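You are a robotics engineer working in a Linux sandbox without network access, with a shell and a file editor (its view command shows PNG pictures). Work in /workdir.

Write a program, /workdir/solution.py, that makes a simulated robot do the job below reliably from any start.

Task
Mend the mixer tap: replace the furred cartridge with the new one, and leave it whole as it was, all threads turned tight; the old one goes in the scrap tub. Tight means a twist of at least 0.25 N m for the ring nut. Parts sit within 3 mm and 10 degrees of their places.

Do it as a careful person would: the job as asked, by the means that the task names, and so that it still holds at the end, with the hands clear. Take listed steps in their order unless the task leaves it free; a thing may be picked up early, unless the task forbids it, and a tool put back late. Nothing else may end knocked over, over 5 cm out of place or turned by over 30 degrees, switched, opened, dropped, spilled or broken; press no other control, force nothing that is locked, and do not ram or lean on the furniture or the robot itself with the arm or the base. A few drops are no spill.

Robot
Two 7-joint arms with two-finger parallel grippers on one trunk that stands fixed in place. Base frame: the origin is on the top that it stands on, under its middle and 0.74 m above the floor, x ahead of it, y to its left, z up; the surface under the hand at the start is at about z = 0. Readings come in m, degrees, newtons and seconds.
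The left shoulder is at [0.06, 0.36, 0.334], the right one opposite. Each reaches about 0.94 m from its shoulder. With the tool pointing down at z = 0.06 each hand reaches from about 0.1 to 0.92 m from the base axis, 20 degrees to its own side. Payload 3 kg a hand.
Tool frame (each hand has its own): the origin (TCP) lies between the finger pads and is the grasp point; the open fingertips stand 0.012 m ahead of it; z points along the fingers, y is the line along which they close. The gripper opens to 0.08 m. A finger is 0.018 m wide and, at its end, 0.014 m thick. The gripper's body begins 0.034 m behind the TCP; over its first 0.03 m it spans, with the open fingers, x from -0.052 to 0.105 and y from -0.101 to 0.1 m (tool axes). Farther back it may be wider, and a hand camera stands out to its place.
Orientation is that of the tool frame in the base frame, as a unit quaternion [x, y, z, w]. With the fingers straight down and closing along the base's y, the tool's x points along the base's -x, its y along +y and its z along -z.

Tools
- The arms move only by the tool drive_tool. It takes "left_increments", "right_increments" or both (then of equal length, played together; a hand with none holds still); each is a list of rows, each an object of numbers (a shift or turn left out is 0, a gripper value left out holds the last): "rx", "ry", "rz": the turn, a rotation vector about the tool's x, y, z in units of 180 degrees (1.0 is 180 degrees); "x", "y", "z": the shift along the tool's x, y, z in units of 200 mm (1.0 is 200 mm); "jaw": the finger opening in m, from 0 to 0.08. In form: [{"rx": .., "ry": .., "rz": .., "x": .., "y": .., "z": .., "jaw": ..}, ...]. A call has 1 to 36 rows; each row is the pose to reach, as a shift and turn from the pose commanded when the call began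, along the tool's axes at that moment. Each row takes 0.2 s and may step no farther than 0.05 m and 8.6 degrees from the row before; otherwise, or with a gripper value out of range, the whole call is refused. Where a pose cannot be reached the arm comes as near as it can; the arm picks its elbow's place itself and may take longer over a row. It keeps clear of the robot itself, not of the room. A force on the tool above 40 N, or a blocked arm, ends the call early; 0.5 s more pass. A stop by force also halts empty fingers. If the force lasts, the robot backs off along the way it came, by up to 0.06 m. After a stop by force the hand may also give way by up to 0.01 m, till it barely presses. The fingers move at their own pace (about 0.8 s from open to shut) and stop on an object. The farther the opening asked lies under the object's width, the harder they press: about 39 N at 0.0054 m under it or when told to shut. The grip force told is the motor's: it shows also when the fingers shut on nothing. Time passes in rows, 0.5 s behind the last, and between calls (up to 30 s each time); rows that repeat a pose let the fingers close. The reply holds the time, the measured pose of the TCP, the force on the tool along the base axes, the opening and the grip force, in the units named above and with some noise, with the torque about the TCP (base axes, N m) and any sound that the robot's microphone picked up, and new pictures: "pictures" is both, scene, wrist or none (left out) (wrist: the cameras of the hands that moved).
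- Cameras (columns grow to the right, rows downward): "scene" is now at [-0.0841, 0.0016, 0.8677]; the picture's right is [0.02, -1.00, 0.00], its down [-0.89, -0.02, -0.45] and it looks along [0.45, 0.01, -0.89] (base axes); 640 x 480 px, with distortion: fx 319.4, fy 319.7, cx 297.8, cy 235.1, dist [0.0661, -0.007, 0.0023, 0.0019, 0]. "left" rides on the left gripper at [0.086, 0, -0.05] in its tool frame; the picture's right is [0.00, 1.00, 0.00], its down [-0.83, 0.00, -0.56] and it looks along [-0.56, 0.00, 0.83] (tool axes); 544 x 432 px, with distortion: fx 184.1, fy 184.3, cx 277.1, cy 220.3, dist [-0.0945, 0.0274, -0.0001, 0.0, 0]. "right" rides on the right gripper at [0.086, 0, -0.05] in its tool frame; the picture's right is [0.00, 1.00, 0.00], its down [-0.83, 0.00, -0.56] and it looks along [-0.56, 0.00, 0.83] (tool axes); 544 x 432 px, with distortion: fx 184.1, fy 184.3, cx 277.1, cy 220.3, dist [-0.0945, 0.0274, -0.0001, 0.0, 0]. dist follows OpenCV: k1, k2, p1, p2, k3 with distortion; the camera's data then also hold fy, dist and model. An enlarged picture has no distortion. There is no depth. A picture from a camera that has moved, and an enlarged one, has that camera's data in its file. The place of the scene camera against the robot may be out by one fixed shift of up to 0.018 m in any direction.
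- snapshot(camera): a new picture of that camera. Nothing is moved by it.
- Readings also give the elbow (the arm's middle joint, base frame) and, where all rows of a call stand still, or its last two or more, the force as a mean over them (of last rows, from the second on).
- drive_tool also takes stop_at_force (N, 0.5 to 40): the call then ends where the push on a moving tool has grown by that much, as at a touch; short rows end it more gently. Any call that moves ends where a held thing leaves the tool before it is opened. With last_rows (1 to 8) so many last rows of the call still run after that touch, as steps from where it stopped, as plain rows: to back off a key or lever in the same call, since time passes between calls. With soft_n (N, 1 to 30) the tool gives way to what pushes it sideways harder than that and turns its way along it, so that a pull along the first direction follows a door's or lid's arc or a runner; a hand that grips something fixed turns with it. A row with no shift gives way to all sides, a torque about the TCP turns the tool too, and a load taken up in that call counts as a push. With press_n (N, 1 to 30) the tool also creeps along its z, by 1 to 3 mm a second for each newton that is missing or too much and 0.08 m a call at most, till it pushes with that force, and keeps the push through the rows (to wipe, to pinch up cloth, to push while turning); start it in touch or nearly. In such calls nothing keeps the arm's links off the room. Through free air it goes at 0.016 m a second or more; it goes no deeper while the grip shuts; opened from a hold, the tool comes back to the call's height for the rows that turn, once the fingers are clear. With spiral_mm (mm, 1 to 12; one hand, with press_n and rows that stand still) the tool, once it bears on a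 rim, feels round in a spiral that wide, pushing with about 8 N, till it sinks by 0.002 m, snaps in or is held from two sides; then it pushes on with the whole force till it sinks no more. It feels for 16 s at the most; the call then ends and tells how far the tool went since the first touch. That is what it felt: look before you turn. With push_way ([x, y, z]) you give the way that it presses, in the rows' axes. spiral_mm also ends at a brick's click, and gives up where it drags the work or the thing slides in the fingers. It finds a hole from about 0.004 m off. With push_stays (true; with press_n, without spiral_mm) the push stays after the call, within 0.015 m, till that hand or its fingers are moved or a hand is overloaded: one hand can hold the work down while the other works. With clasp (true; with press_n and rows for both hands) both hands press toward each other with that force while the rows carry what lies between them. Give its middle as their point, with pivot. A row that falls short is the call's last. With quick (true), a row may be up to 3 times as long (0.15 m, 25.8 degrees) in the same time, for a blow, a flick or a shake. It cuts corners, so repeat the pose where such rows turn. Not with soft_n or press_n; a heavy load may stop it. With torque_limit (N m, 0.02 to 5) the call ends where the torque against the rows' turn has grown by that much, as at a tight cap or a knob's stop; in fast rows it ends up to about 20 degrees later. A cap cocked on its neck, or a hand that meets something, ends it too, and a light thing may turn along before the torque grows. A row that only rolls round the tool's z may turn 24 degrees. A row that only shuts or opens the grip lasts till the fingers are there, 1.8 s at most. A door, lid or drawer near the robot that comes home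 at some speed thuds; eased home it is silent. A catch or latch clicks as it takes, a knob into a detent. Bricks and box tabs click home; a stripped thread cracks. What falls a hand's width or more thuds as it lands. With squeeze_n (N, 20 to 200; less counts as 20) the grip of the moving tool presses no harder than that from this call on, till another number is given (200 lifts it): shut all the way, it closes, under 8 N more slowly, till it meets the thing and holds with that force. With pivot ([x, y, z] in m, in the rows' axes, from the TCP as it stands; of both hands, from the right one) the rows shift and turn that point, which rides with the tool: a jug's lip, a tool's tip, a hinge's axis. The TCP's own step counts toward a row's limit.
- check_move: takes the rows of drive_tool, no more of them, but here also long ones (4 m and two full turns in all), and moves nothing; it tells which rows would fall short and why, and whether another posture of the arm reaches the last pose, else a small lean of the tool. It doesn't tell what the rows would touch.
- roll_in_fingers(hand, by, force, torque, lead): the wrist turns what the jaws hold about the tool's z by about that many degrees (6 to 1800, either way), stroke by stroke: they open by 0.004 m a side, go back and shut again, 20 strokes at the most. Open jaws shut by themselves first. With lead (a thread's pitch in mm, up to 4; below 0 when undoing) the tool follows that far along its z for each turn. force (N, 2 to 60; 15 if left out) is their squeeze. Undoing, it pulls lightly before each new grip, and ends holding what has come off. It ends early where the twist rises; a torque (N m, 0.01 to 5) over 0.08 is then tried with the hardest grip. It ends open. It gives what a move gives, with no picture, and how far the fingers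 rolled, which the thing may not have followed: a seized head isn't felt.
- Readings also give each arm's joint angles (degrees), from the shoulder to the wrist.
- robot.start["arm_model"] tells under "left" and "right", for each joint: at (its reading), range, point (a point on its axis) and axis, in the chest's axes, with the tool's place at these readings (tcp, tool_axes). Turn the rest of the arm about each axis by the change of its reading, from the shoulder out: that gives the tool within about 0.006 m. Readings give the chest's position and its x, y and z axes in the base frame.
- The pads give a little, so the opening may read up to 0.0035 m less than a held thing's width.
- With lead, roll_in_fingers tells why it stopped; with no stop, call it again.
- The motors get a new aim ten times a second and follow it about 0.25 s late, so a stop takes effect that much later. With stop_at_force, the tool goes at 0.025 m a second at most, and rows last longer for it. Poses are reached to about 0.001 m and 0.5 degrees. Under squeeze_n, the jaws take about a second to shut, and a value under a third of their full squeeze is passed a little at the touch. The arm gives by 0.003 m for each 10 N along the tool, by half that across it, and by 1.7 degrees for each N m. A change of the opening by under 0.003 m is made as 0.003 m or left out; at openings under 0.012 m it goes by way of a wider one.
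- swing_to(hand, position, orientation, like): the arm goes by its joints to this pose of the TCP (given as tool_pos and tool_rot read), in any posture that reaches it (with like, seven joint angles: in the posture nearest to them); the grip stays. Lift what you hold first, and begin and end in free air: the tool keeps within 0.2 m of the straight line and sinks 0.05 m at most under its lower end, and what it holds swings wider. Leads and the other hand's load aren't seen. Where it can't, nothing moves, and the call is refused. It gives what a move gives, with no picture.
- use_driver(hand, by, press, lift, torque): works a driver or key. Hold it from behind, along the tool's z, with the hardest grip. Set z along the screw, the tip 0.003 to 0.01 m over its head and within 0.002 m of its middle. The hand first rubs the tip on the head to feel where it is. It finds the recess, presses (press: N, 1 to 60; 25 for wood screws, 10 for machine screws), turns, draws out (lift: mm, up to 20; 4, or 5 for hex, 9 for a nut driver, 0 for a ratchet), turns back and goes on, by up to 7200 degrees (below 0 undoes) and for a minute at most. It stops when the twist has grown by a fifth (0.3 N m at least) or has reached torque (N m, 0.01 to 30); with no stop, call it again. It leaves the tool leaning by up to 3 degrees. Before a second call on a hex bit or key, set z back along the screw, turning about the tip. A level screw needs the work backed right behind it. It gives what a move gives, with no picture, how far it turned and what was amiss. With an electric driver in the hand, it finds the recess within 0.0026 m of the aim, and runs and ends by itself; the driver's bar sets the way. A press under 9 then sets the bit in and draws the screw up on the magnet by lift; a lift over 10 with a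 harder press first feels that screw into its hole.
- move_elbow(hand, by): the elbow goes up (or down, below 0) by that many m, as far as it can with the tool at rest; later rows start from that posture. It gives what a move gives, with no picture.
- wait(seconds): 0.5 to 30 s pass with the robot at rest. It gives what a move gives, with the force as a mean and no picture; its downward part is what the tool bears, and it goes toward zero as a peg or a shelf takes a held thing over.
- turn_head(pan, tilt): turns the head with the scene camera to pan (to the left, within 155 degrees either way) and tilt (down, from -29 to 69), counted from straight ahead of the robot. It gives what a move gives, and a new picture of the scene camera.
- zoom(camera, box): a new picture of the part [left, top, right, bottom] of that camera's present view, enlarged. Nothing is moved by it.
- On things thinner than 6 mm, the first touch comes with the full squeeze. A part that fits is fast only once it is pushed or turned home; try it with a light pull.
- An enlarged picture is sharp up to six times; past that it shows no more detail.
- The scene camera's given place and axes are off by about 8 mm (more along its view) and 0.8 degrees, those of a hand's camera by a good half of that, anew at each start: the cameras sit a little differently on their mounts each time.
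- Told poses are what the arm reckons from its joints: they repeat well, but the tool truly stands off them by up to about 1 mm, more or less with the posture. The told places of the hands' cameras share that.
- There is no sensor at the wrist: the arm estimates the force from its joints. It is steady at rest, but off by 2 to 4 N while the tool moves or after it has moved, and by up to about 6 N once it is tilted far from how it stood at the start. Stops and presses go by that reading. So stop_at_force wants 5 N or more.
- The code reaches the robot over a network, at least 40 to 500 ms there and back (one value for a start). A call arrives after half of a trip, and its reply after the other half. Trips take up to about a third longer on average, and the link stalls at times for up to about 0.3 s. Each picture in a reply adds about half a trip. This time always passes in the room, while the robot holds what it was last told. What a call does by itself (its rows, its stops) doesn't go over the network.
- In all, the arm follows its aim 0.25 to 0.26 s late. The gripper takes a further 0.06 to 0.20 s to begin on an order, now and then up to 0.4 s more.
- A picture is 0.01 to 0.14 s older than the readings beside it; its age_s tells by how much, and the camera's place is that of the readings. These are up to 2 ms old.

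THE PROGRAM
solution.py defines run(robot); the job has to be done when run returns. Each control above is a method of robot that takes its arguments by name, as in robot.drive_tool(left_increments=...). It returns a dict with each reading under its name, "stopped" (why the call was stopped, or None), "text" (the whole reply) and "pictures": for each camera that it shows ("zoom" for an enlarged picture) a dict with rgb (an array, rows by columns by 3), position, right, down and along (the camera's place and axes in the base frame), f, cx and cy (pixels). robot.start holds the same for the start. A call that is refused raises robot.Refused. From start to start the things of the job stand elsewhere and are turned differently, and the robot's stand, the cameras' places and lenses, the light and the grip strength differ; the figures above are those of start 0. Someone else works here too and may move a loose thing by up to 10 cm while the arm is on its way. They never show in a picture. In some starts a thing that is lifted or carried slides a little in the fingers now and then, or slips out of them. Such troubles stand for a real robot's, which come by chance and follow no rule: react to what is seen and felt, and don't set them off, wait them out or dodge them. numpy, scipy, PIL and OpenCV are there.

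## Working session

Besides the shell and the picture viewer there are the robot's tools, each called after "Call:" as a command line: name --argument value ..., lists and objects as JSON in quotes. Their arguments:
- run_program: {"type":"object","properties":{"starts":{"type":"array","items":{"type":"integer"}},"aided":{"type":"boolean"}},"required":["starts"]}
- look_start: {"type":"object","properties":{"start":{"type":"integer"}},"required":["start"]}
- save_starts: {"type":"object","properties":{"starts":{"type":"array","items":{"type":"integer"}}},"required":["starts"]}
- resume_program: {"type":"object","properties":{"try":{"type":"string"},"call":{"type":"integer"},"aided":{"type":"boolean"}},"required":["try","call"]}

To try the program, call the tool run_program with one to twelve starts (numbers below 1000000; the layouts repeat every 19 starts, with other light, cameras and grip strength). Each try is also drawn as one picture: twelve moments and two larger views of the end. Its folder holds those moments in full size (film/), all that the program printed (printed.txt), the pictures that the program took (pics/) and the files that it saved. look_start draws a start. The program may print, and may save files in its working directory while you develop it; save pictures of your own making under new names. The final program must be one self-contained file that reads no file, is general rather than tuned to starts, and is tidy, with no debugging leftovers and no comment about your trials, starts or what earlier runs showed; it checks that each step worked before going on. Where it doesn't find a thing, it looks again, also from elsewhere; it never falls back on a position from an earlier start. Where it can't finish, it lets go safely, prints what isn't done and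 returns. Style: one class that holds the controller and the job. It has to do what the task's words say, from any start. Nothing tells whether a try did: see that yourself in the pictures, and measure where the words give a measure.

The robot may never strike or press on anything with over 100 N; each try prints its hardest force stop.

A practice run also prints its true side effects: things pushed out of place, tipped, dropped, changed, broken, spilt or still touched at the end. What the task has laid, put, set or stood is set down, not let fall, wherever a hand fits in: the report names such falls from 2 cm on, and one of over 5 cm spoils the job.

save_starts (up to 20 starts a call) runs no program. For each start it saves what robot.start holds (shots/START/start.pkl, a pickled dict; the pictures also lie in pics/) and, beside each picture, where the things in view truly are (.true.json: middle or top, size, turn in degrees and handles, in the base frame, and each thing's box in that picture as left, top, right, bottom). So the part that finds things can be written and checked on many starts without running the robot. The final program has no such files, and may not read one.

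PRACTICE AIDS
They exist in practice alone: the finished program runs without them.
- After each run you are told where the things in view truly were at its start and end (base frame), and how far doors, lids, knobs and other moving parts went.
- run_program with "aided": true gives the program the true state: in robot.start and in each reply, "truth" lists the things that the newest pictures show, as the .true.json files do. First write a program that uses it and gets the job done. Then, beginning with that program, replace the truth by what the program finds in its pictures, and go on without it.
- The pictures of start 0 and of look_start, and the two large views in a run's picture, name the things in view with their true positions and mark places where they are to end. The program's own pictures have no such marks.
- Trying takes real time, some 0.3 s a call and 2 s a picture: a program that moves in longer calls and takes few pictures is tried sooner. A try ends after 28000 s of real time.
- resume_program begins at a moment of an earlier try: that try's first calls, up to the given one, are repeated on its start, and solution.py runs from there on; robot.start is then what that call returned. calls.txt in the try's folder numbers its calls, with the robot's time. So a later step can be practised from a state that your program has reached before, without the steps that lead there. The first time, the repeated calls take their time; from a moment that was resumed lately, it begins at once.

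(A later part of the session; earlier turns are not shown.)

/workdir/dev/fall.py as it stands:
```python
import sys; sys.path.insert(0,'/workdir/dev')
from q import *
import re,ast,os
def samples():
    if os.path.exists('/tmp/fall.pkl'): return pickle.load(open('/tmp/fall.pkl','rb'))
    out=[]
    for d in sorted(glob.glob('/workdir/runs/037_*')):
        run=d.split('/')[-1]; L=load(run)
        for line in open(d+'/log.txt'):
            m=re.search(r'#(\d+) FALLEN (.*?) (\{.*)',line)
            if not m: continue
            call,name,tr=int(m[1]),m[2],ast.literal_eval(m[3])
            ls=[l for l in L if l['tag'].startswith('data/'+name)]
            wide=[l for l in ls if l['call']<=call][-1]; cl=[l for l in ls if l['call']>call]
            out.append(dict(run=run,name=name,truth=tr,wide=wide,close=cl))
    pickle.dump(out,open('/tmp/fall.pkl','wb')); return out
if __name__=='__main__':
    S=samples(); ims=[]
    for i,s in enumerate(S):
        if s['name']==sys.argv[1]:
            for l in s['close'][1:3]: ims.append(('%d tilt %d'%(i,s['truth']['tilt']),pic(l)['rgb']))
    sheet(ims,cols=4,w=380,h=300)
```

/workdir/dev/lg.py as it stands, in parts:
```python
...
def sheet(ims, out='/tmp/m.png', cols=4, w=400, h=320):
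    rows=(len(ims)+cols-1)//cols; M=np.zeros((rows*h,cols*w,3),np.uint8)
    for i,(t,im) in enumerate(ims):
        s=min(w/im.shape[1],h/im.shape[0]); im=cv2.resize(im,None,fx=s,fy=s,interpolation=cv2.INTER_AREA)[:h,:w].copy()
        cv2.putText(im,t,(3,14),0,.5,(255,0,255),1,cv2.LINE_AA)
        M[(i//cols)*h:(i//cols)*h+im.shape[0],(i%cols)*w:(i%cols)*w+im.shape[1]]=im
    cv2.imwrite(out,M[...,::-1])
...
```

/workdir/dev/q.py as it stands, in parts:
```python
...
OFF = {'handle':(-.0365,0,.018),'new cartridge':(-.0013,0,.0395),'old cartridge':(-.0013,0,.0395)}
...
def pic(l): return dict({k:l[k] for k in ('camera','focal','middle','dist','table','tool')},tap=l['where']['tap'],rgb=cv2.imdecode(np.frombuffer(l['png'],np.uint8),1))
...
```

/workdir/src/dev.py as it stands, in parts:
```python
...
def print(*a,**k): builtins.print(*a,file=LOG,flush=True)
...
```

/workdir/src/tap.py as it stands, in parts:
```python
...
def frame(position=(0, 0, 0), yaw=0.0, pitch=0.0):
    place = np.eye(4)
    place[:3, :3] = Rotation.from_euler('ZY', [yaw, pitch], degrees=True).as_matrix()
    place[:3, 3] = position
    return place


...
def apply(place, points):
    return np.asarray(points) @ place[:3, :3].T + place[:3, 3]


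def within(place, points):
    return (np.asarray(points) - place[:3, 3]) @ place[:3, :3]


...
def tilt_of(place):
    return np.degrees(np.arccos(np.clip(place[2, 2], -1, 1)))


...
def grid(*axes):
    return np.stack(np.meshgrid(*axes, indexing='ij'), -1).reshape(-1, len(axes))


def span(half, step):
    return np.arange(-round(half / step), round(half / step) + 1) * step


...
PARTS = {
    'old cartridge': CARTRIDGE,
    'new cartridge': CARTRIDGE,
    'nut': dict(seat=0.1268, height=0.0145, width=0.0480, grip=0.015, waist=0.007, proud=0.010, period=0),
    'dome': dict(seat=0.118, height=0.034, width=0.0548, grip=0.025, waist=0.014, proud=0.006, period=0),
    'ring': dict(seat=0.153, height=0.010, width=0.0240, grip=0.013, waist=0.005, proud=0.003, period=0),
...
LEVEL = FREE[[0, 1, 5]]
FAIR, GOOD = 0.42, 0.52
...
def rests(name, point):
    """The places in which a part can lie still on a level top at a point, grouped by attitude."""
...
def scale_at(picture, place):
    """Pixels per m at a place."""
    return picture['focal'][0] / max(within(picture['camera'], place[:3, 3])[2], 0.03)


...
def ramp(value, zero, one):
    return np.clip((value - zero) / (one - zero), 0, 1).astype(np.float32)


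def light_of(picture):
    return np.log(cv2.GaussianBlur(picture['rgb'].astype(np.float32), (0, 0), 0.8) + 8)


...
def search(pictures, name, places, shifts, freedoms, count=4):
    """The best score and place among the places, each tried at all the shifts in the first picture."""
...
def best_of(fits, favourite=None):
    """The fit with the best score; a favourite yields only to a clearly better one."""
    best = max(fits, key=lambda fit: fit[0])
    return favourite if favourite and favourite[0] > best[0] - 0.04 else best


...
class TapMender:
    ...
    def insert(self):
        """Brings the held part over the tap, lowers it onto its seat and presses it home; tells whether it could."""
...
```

View /tmp/m1.png

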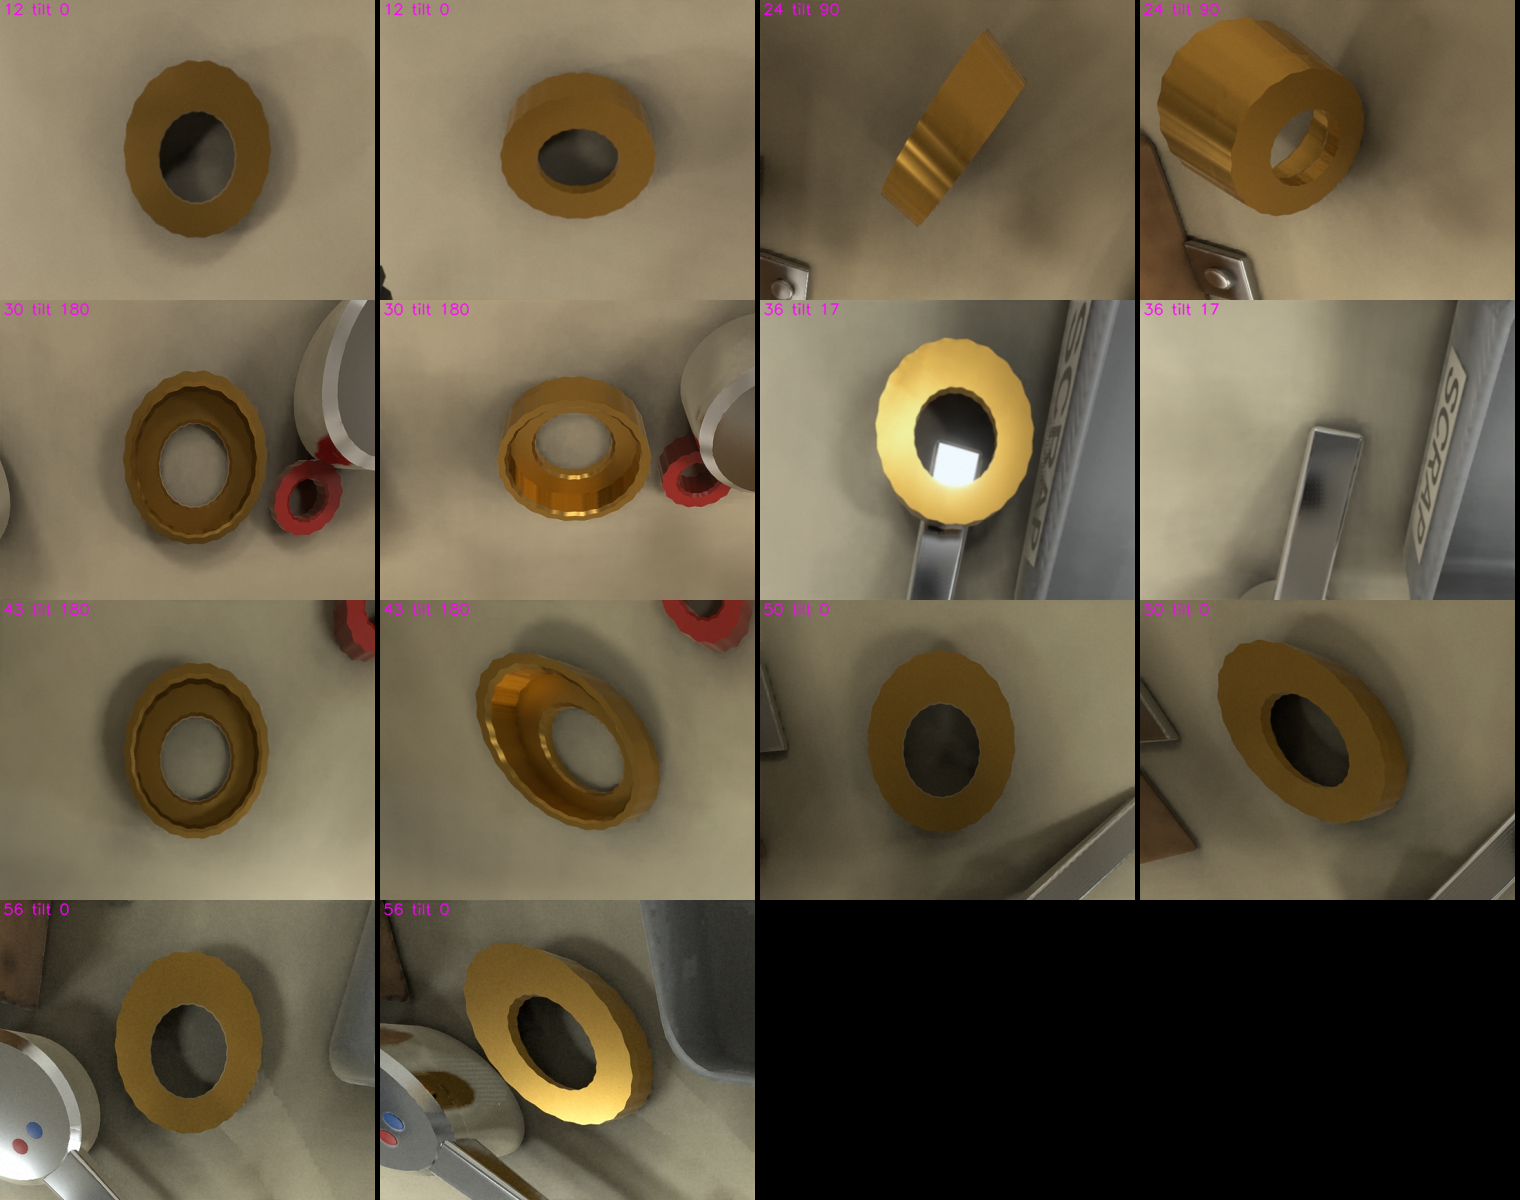

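View /tmp/m2.png

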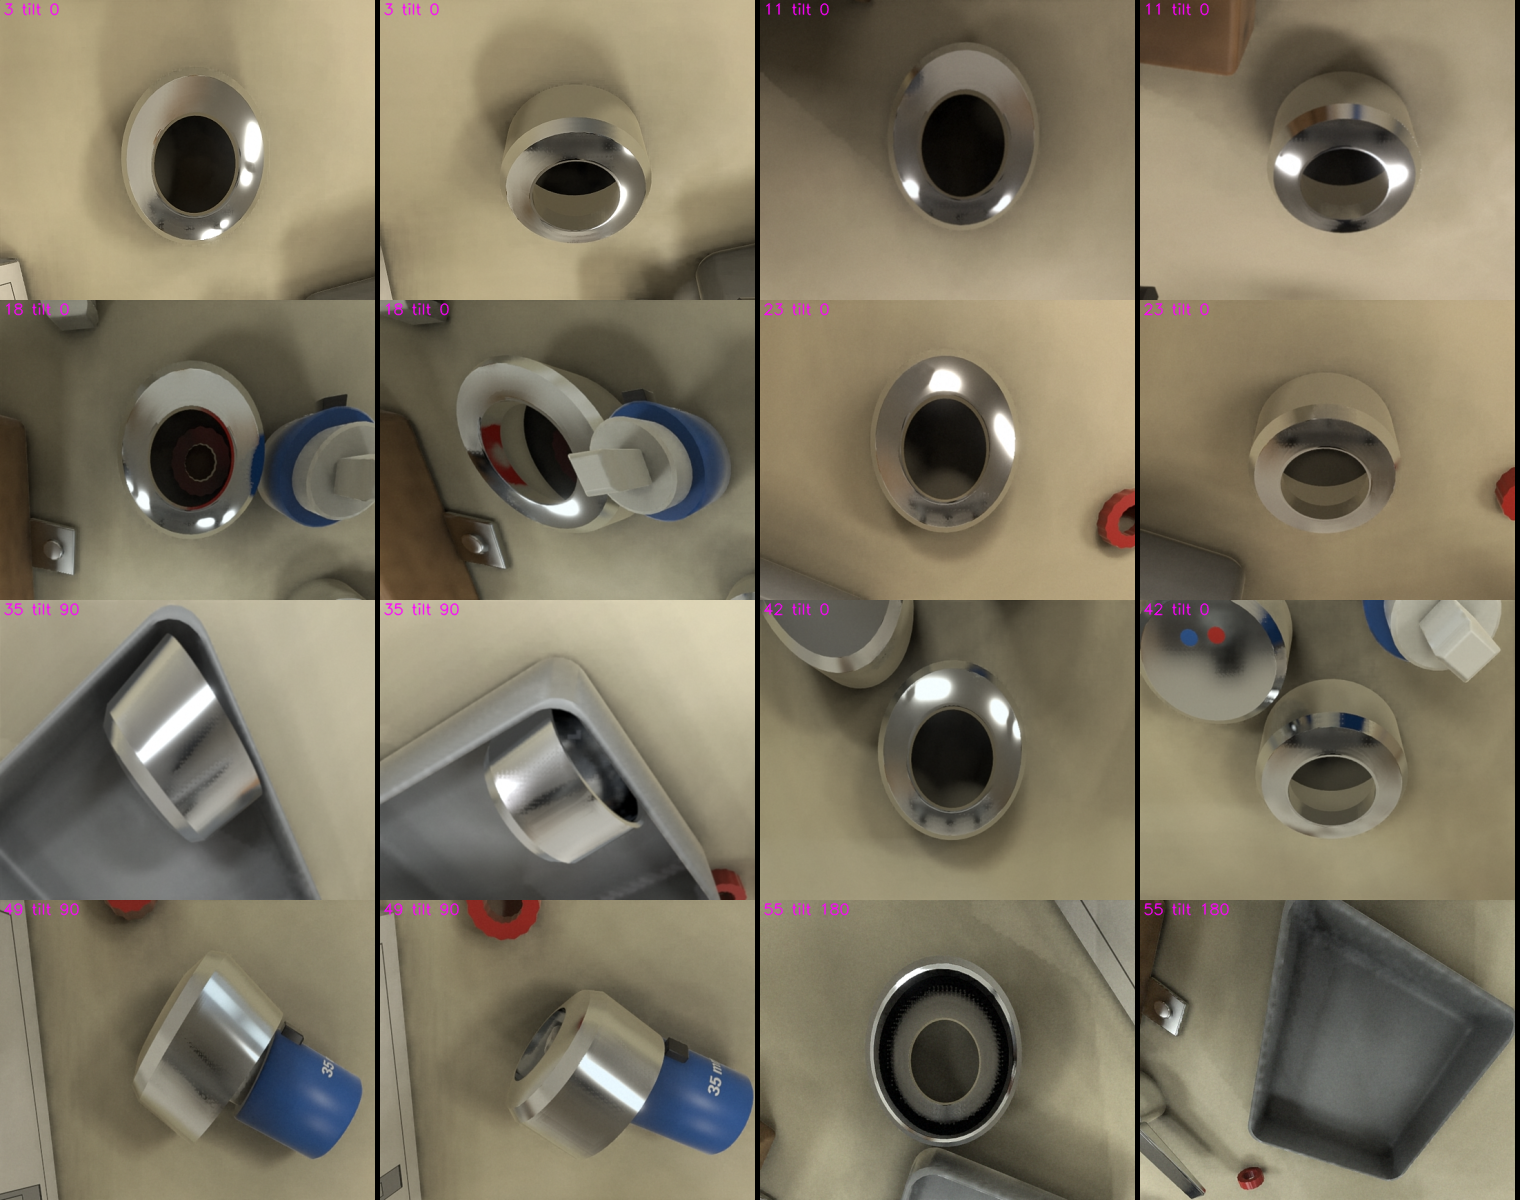

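```bash
cd /workdir && for f in $(grep -l "slipped\|left the tool" runs/0[123]*/printed.txt runs/03[0-4]*/log.txt 2>/dev/null); do echo "== $f"; grep -a -B3 -A5 -m2 "left the tool" $f | cut -c1-230; done 2>&1 | head -120
```

```text
== runs/020_start1/printed.txt
      59.1 drive_tool ['heard: pop'] z 0.1877 F [-0.3, 1.1, -4.0] w 0.0457
      70.9 drive_tool ['stopped in row 6 (right hand): force'] z 0.0199 F [-0.6, -0.6, 0.1] w 0.046
73.9 pick adapter [ 0.355  0.05   0.179  0.    -0.   ]
      98.2 drive_tool ['heard: thud', 'stopped in row 17 (right hand): the held thing left the tool; the commanded pose is now the measured one'] z 0.2046 F [-0.8, 1.9, -1.6] w 0.0
   !!!! SLIP adapter at [ 0.4987 -0.3977  0.2046  0.1146 -0.0002] 0.0
   truth {'name': 'stem adapter', 'centre': [0.483, -0.35, 0.008], 'size': [0.015, 0.015, 0.016], 'yaw': -89.0, 'tilt': 0, 'foot_top_z': [0.0, 0.016]} True
101.0 pick ring [ 0.355  0.05   0.166  0.    -0.   ]
      126.9 drive_tool ['stopped in row 7 (right hand): force'] z 0.0136 F [0.2, 1.5, -0.4] w 0.024
129.9 pick dome [ 0.355  0.05   0.143  0.    -0.   ]
== runs/024_start7/printed.txt
      142.8 drive_tool ['heard: pop'] z 0.1557 F [0.1, 2.1, -1.5] w 0.055
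158.7 pick nut [ 0.355  0.2    0.142  0.    -0.   ]
   nut off after 1215
      286.3 drive_tool ['heard: thud', 'stopped in row 23 (right hand): the held thing left the tool; the commanded pose is now the measured one'] z 0.2489 F [-1.4, 2.6, -1.5] w 0.0179
   !!!! SLIP nut at [ 0.5697 -0.0971  0.2489 22.0131  0.3373] 0.0179
   truth {'name': 'ring nut', 'centre': [0.507, -0.122, 0.007], 'size': [0.049, 0.049, 0.014], 'yaw': -60.0, 'tilt': 180, 'foot_top_z': [0.0, 0.015]} True
FAILED fallen nut
......................................................................................................................................................................................................................................
== runs/024_start8/printed.txt
      129.1 drive_tool ['heard: pop'] z 0.1547 F [-1.2, 1.7, -2.7] w 0.0549
143.9 pick nut [ 0.355  0.1    0.142  0.    -0.   ]
   nut off after 1215
      266.5 drive_tool ['heard: thud', 'stopped in row 22 (right hand): the held thing left the tool; the commanded pose is now the measured one'] z 0.2054 F [-1.2, 1.6, -0.8] w 0.0095
   !!!! SLIP nut at [ 0.4369 -0.3315  0.2054 10.5549 -0.1246] 0.0095
   truth {'name': 'ring nut', 'centre': [0.406, -0.296, 0.018], 'size': [0.049, 0.049, 0.014], 'yaw': -69.0, 'tilt': 158, 'foot_top_z': [-0.001, 0.036]} False
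FAILED fallen nut
......................................................................................................................................................................................................................................
== runs/032_start1/printed.txt
 144.8 #104   grasp ring [0.    0.    0.048] [ 0.3551  0.05    0.206   0.2525 -0.    ]
 150.6 #107   look ring q 0.69 at [0.3552 0.05   0.153 ] yaw 0.3 tilt 0.0 | err [0.2 0.  0. ] yaw 0 tilt 0
 156.3 #111   hold ring q 0.62 seen-grasp [ 0.3  0.1 -0. ] pitch 0.4  err [ 0.1 -0.3  0. ] yaw 0 tilt 0
 165.0 #116       drive_tool stopped in row 13 : the held thing left the tool; the commanded pose is now the measured one z 0.0755 F [0.5, 0.9, -1.0] w 0.0
Trying again: the ring slipped out of the fingers.
 173.3 #123   sift ring [[0.155, 0.125]] -> [(np.float64(0.94), [0.154, 0.127, 0.0], 0)]
 178.6 #127   inspect ring [0.1543 0.1268 0.    ] q 0.94 at [0.1543 0.1269 0.    ] yaw -0.0 tilt 0.0 | err [ 0.3 -0.1  0. ] yaw 22 tilt 0
 178.6 #127 STEP take_off dome
 178.6 #128   grasp dome [0.     0.     0.0788] [ 0.3551  0.05    0.192   0.2525 -0.    ]
```

```bash
cd /workdir && python dev/fall.py handle && cp /tmp/m.png /tmp/m1.png && python dev/fall.py "old cartridge" && cp /tmp/m.png /tmp/m2.png;  python dev/fall.py "adapter" && cp /tmp/m.png /tmp/m3.png
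```

```text
(no output)
```

View /tmp/m1.png

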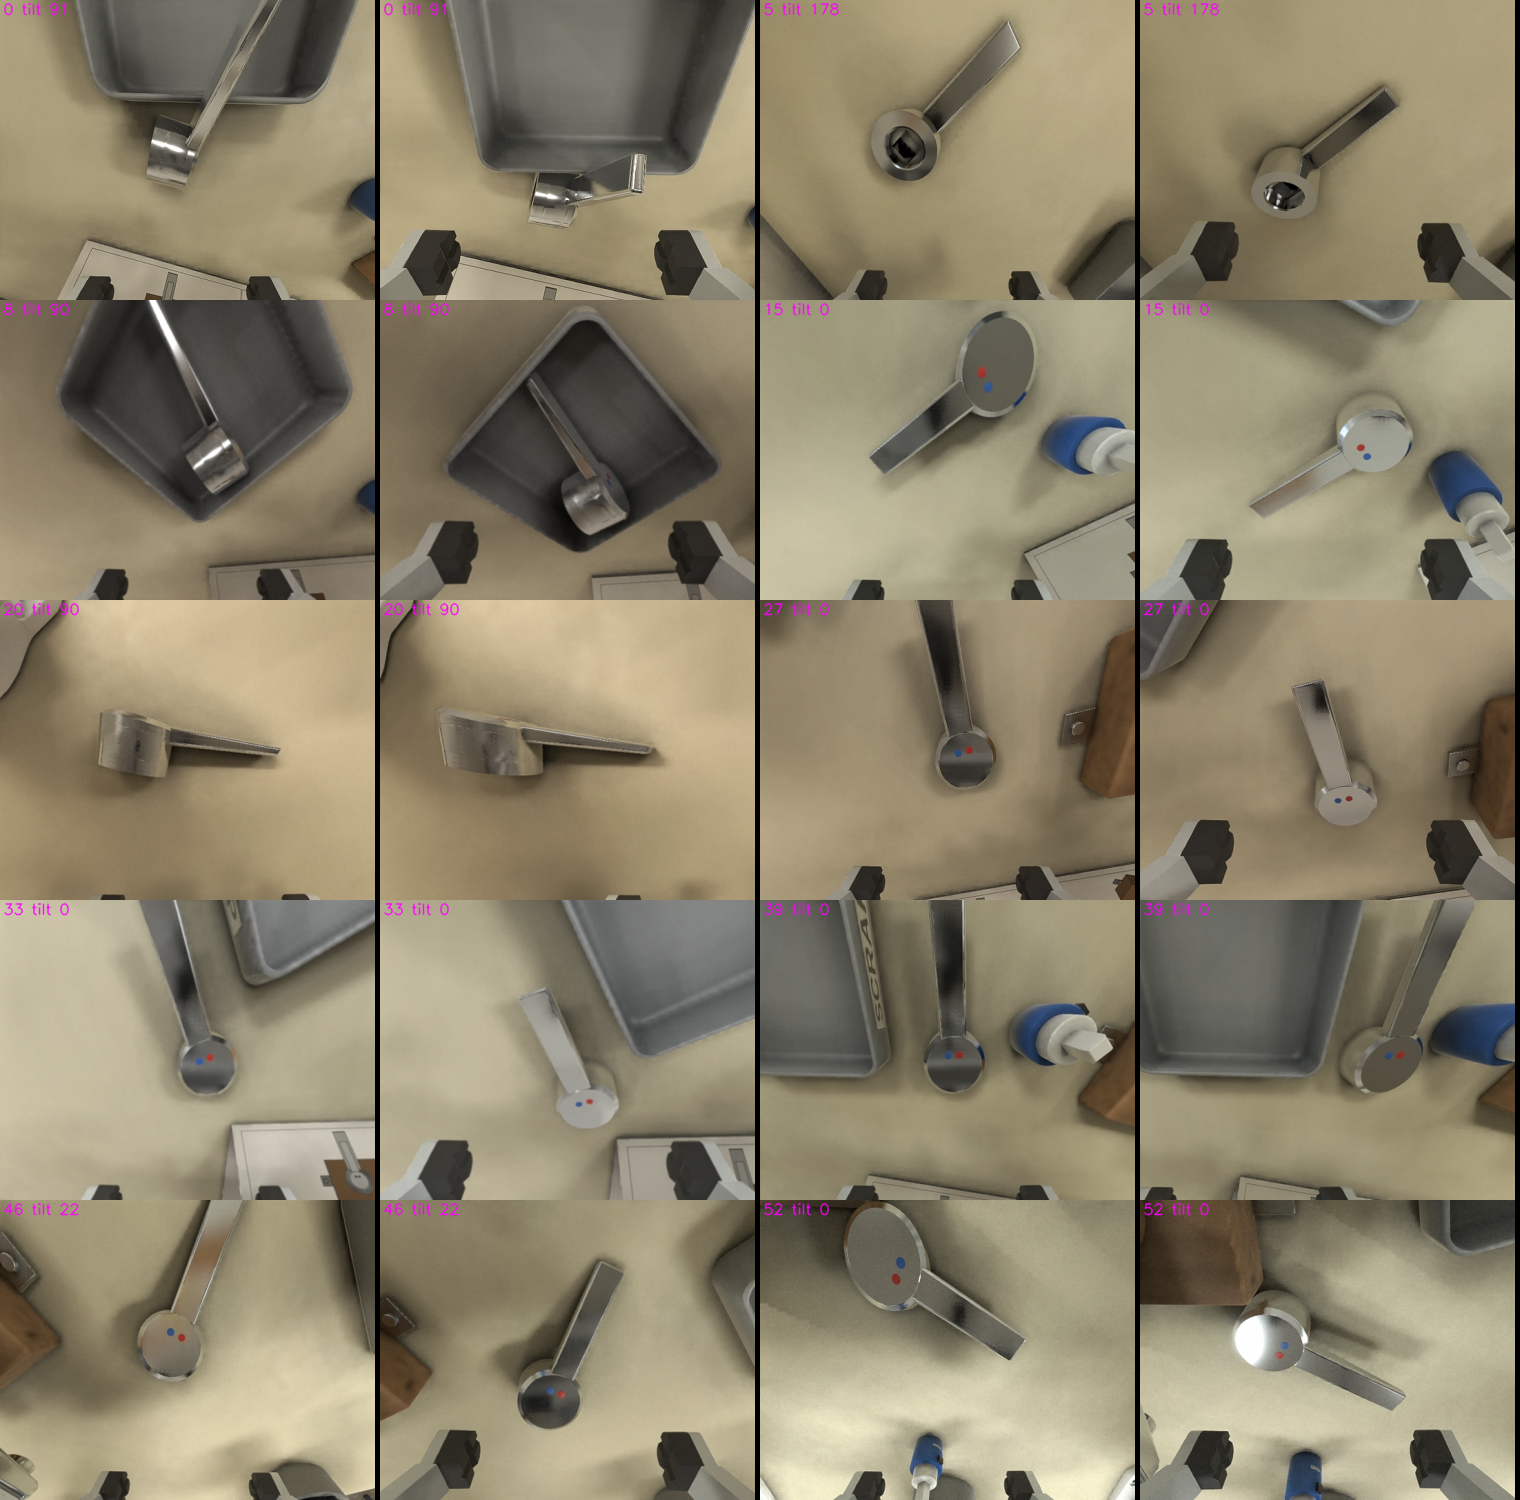

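```bash
cd /workdir && cat > dev/f1.py <<'EOF'
import sys,time; sys.path.insert(0,'/workdir/dev')
from fall import *
S=samples()
def support(l,c):
    w=l['where']
    if (abs(within(w['tap'],c)[:2])<(.05,.065)).all(): return .035
    if (abs(within(w['tub'],c)[:2])<.058).all(): return .004
    return 0.
def cen(name,P): return apply(P,OFF.get(name,(0,0,PARTS[name]['height']/2)))
if __name__=='__main__':
  for i,s in enumerate(S):
    name=s['name']
    if len(sys.argv)>1 and name not in sys.argv[1]: continue
    if len(s['close'])<2: print(i,name,'few pictures'); continue
    ps=[pic(l) for l in s['close']]; c=np.array(s['truth']['centre'])
    point=np.r_[c[:2],support(s['close'][0],c)]
    pictures=[ps[1],ps[0]]
    shifts=grid(span(.018 if name!='handle' else .045,.003),span(.018 if name!='handle' else .045,.003),[0]); t=time.time()
    fits=[search(pictures,name,places,shifts,LEVEL) for places in rests(name,point)]
    b=best_of(fits)
    print(i,name,'true tilt',s['truth']['tilt'],'|',' '.join('%d:%.2f'%(tilt_of(P),q) for q,P in fits),'| err',((cen(name,b[1])-c)*1000).round(0),'OK' if abs(tilt_of(b[1])-s['truth']['tilt'])<8 and np.linalg.norm(cen(name,b[1])-c)<.004 and b[0]>GOOD else 'BAD','%.1fs'%(time.time()-t))
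EOF
python dev/f1.py | sort -k2,2 -s
```

```text
1 adapter true tilt 90 | 0:0.43 179:0.49 89:0.75 | err [ 1. -0. -1.] OK 0.3s
6 adapter true tilt 90 | 0:0.48 179:0.46 90:0.64 | err [-0. -0. -1.] OK 0.4s
9 adapter true tilt 0 | 0:0.59 180:0.44 89:0.48 | err [-1.  1. -0.] OK 0.4s
16 adapter true tilt 90 | 0:0.46 179:0.45 89:0.70 | err [ 0. -0. -1.] OK 0.4s
21 adapter true tilt 90 | 0:0.41 179:0.40 90:0.57 | err [-1.  1. -1.] OK 0.3s
28 adapter true tilt 180 | 0:0.49 179:0.82 89:0.50 | err [-0.  1.  0.] OK 0.3s
40 adapter true tilt 90 | 0:0.41 180:0.42 90:0.50 | err [-2.  1. -1.] BAD 0.4s
47 adapter true tilt 90 | 0:0.19 180:0.21 89:0.24 | err [ 0.  0. -1.] BAD 0.3s
53 adapter true tilt 90 | 0:0.37 179:0.39 89:0.41 | err [ 1.  1. -1.] BAD 0.3s
3 dome true tilt 0 | 0:0.65 180:0.35 90:0.26 | err [1. 0. 0.] OK 0.5s
11 dome true tilt 0 | 0:0.56 180:0.32 89:0.17 | err [-1. -0.  0.] OK 0.5s
18 dome true tilt 0 | 0:0.65 180:0.35 89:0.21 | err [ 0. -0.  0.] OK 0.4s
23 dome true tilt 0 | 0:0.66 180:0.33 89:0.28 | err [-0. -0.  0.] OK 0.4s
35 dome true tilt 90 | 0:0.28 180:0.32 90:0.57 | err [-3. -2.  1.] OK 0.4s
42 dome true tilt 0 | 0:0.67 180:0.31 90:0.26 | err [-0. -0.  0.] OK 0.5s
49 dome true tilt 90 | 0:0.25 180:0.22 90:0.63 | err [-0.  0.  1.] OK 0.4s
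55 dome true tilt 180 | 0:0.49 180:0.57 90:0.32 | err [-0.  1.  0.] OK 0.4s
0 handle true tilt 91 | 0:0.20 178:0.29 90:0.37 90:0.52 | err [ -8.   3. -29.] BAD 3.4s
5 handle true tilt 178 | 0:0.27 178:0.55 90:0.33 90:0.26 | err [ 0.  0. -0.] OK 3.5s
8 handle true tilt 90 | 0:0.23 177:0.36 90:0.28 89:0.64 | err [-0.  0.  0.] OK 3.7s
15 handle true tilt 0 | 0:0.81 177:0.42 89:0.28 89:0.27 | err [ 1. -0.  0.] OK 3.3s
20 handle true tilt 90 | 0:0.22 177:0.36 89:0.51 90:0.26 | err [-0. -1.  0.] BAD 3.3s
27 handle true tilt 0 | 0:0.84 177:0.48 89:0.24 90:0.38 | err [0. 1. 0.] OK 3.5s
33 handle true tilt 0 | 0:0.80 177:0.39 90:0.27 90:0.29 | err [1. 1. 0.] OK 3.6s
39 handle true tilt 0 | 0:0.72 177:0.48 90:0.21 89:0.35 | err [ 0. -1.  0.] OK 3.6s
46 handle true tilt 22 | 0:0.50 178:0.47 90:0.14 90:0.30 | err [ 4. -5.  7.] BAD 3.3s
52 handle true tilt 0 | 0:0.80 177:0.44 90:0.15 90:0.34 | err [0. 0. 0.] OK 3.2s
4 new cartridge true tilt 0 | 0:0.77 90:0.12 | err [ 1. -0. -1.] OK 0.6s
14 new cartridge true tilt 0 | 0:0.71 90:0.14 | err [-0. -1. -1.] OK 0.6s
26 new cartridge true tilt 0 | 0:0.75 90:0.16 | err [-1.  1. -1.] OK 0.6s
32 new cartridge true tilt 85 | 0:0.22 90:0.65 | err [ 1. -0. -0.] OK 0.6s
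38 new cartridge true tilt 0 | 0:0.66 89:0.22 | err [ 0. -1. -1.] OK 0.6s
45 new cartridge true tilt 0 | 0:0.70 90:0.16 | err [-0. -0. -1.] OK 0.6s
58 new cartridge true tilt 90 | 0:0.25 89:0.57 | err [-0.  0.  3.] OK 0.5s
12 nut true tilt 0 | 0:0.76 180:0.45 89:0.26 | err [-0.  0.  0.] OK 0.4s
24 nut true tilt 90 | 0:0.13 180:0.16 89:0.81 | err [ 0. -0. -1.] OK 0.4s
30 nut true tilt 180 | 0:0.78 180:0.68 90:0.21 | err [0. 0. 0.] BAD 0.3s
36 nut true tilt 17 | 0:0.60 180:0.36 90:0.24 | err [-2.  1. -7.] BAD 0.4s
43 nut true tilt 180 | 0:0.76 180:0.65 89:0.17 | err [-0. -0.  0.] BAD 0.4s
50 nut true tilt 0 | 0:0.89 180:0.51 89:0.16 | err [-0. -0.  0.] OK 0.3s
56 nut true tilt 0 | 0:0.88 180:0.56 90:0.20 | err [-0.  0.  0.] OK 0.4s
13 old cartridge true tilt 0 | 0:0.53 90:0.17 | err [-1.  0. -0.] OK 0.6s
19 old cartridge true tilt 46 | 0:0.20 89:0.18 | err [ 7.  3. -1.] BAD 0.5s
25 old cartridge true tilt 90 | 0:0.24 90:0.37 | err [-2.  2.  1.] BAD 0.6s
31 old cartridge true tilt 90 | 0:0.26 90:0.37 | err [-2.  2. -0.] BAD 0.6s
37 old cartridge true tilt 0 | 0:0.59 90:0.27 | err [-1.  1. -0.] OK 0.6s
44 old cartridge true tilt 71 | 0:0.33 89:0.36 | err [ -0.  -0. -11.] BAD 0.6s
51 old cartridge true tilt 0 | 0:0.29 90:0.20 | err [-2.  6. -0.] BAD 0.5s
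57 old cartridge true tilt 90 | 0:0.33 90:0.26 | err [-1.  9. 22.] BAD 0.5s
2 ring true tilt 0 | 0:0.87 90:0.24 | err [ 1. -0.  0.] OK 0.2s
7 ring true tilt 90 | 0:0.26 90:0.81 | err [-1.  0.  0.] OK 0.3s
10 ring true tilt 90 | 0:0.27 90:0.69 | err [0. 0. 0.] OK 0.3s
17 ring true tilt 0 | 0:0.83 90:0.29 | err [ 1. -0.  0.] OK 0.2s
22 ring true tilt 0 | 0:0.93 90:0.25 | err [-0.  0.  0.] OK 0.2s
29 ring true tilt 180 | 0:0.79 90:0.29 | err [-0.  0.  0.] BAD 0.2s
34 ring true tilt 0 | 0:0.88 90:0.24 | err [-1.  1.  0.] OK 0.2s
41 ring true tilt 180 | 0:0.66 89:0.24 | err [0. 1. 0.] BAD 0.2s
48 ring true tilt 0 | 0:0.89 89:0.28 | err [0. 0. 0.] OK 0.2s
54 ring true tilt 90 | 0:0.23 89:0.57 | err [1. 0. 0.] OK 0.2s
```

View /tmp/m2.png

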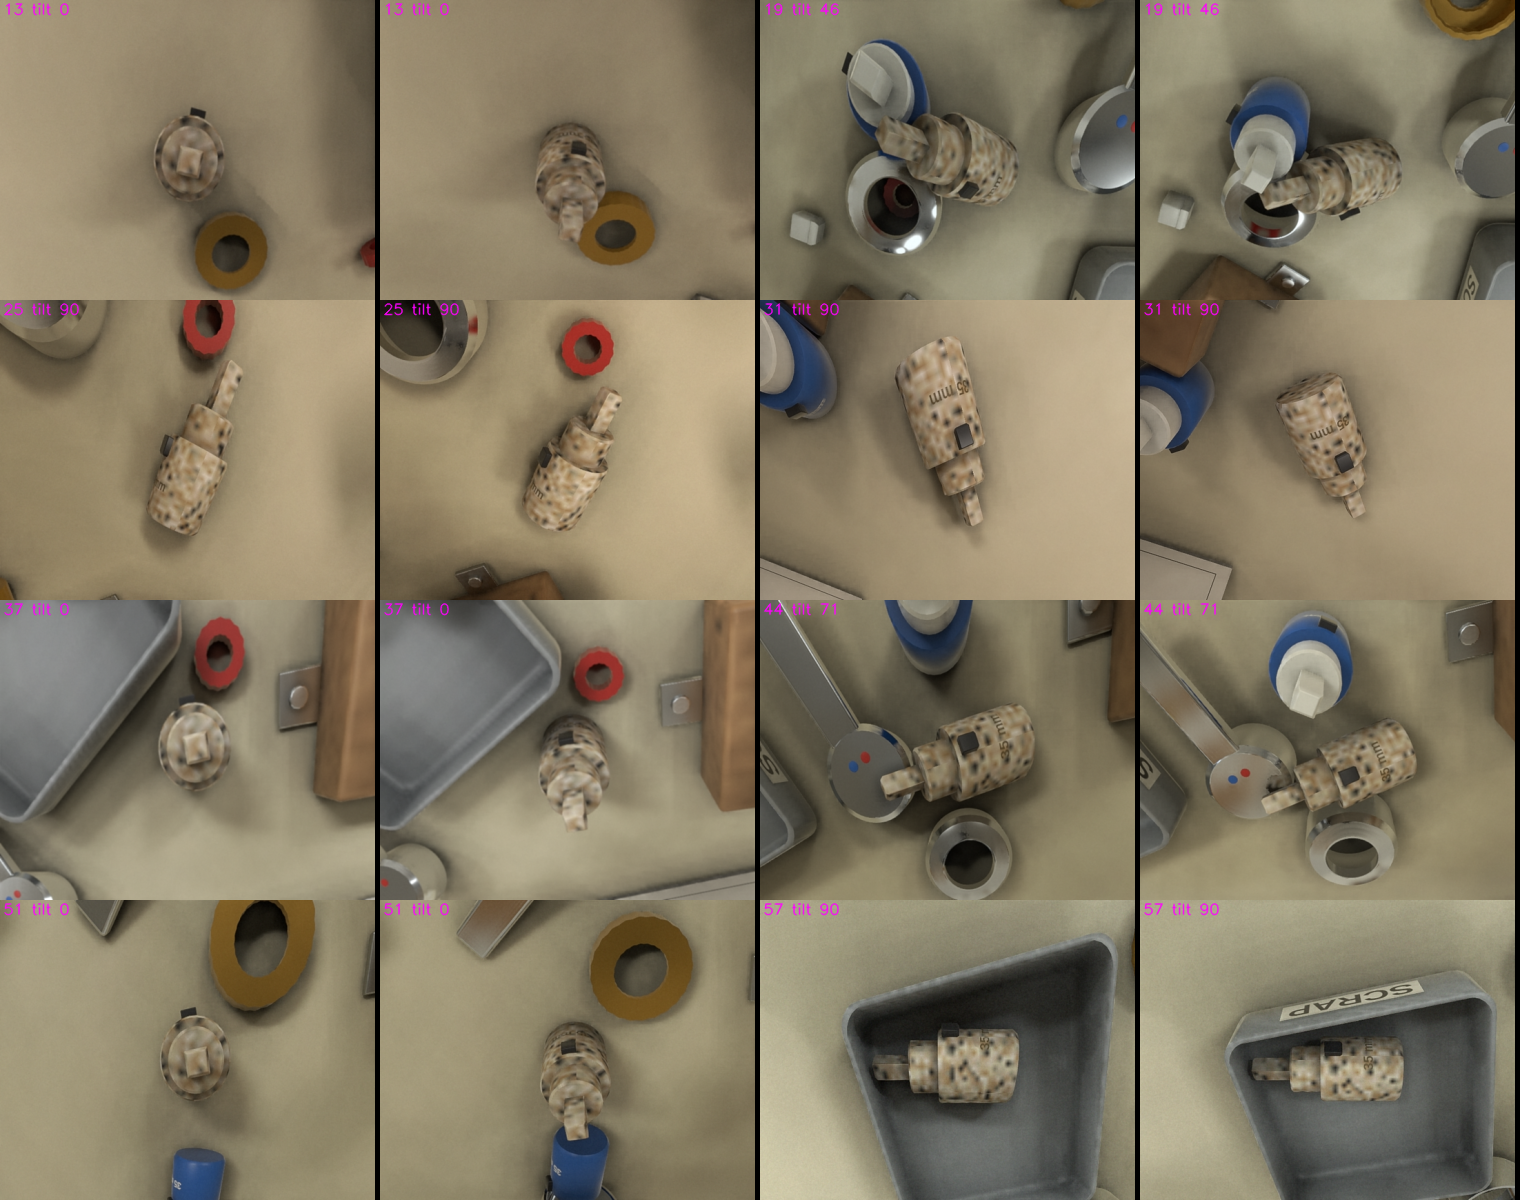

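```bash
cd /workdir && cat > dev/f2.py <<'EOF'
import sys,time; sys.path.insert(0,'/workdir/dev')
from fall import *
S=samples(); ims=[]
def mottle(p,scale):
    g=light_of(p)[...,1]; b=max(.0004*scale,.5)
    g=cv2.GaussianBlur(g,(0,0),b)
    dx,dy=(cv2.Sobel(g,-1,*o,scale=max(b,1)/8) for o in ((1,0),(0,1)))
    xx,xy,yy=(cv2.GaussianBlur(a,(0,0),max(.0018*scale,1.2)) for a in (dx*dx,dx*dy,dy*dy))
    return np.sqrt(((xx+yy)/2-np.sqrt(((xx-yy)/2)**2+xy**2)).clip(0))
for i in (19,25,51,57,13):
    s=S[i]
    for l in (s['close'][0],s['close'][1]):
        p=pic(l); sc=scale_at(p,frame(s['truth']['centre']))
        r,g,b=np.moveaxis(light_of(p)-p['table'],-1,0)
        m=mottle(p,sc); w=cv2.GaussianBlur(r-g,(0,0),.0015*sc)
        ims+= [('%d %.0f'%(i,sc),p['rgb']),('',(np.dstack([ramp(m,0.005,.02),ramp(w,0.01,.06),0*m])*255).astype(np.uint8))]
sheet(ims,cols=4,w=380,h=300)
EOF
python dev/f2.py
```

```text
(no output)
```

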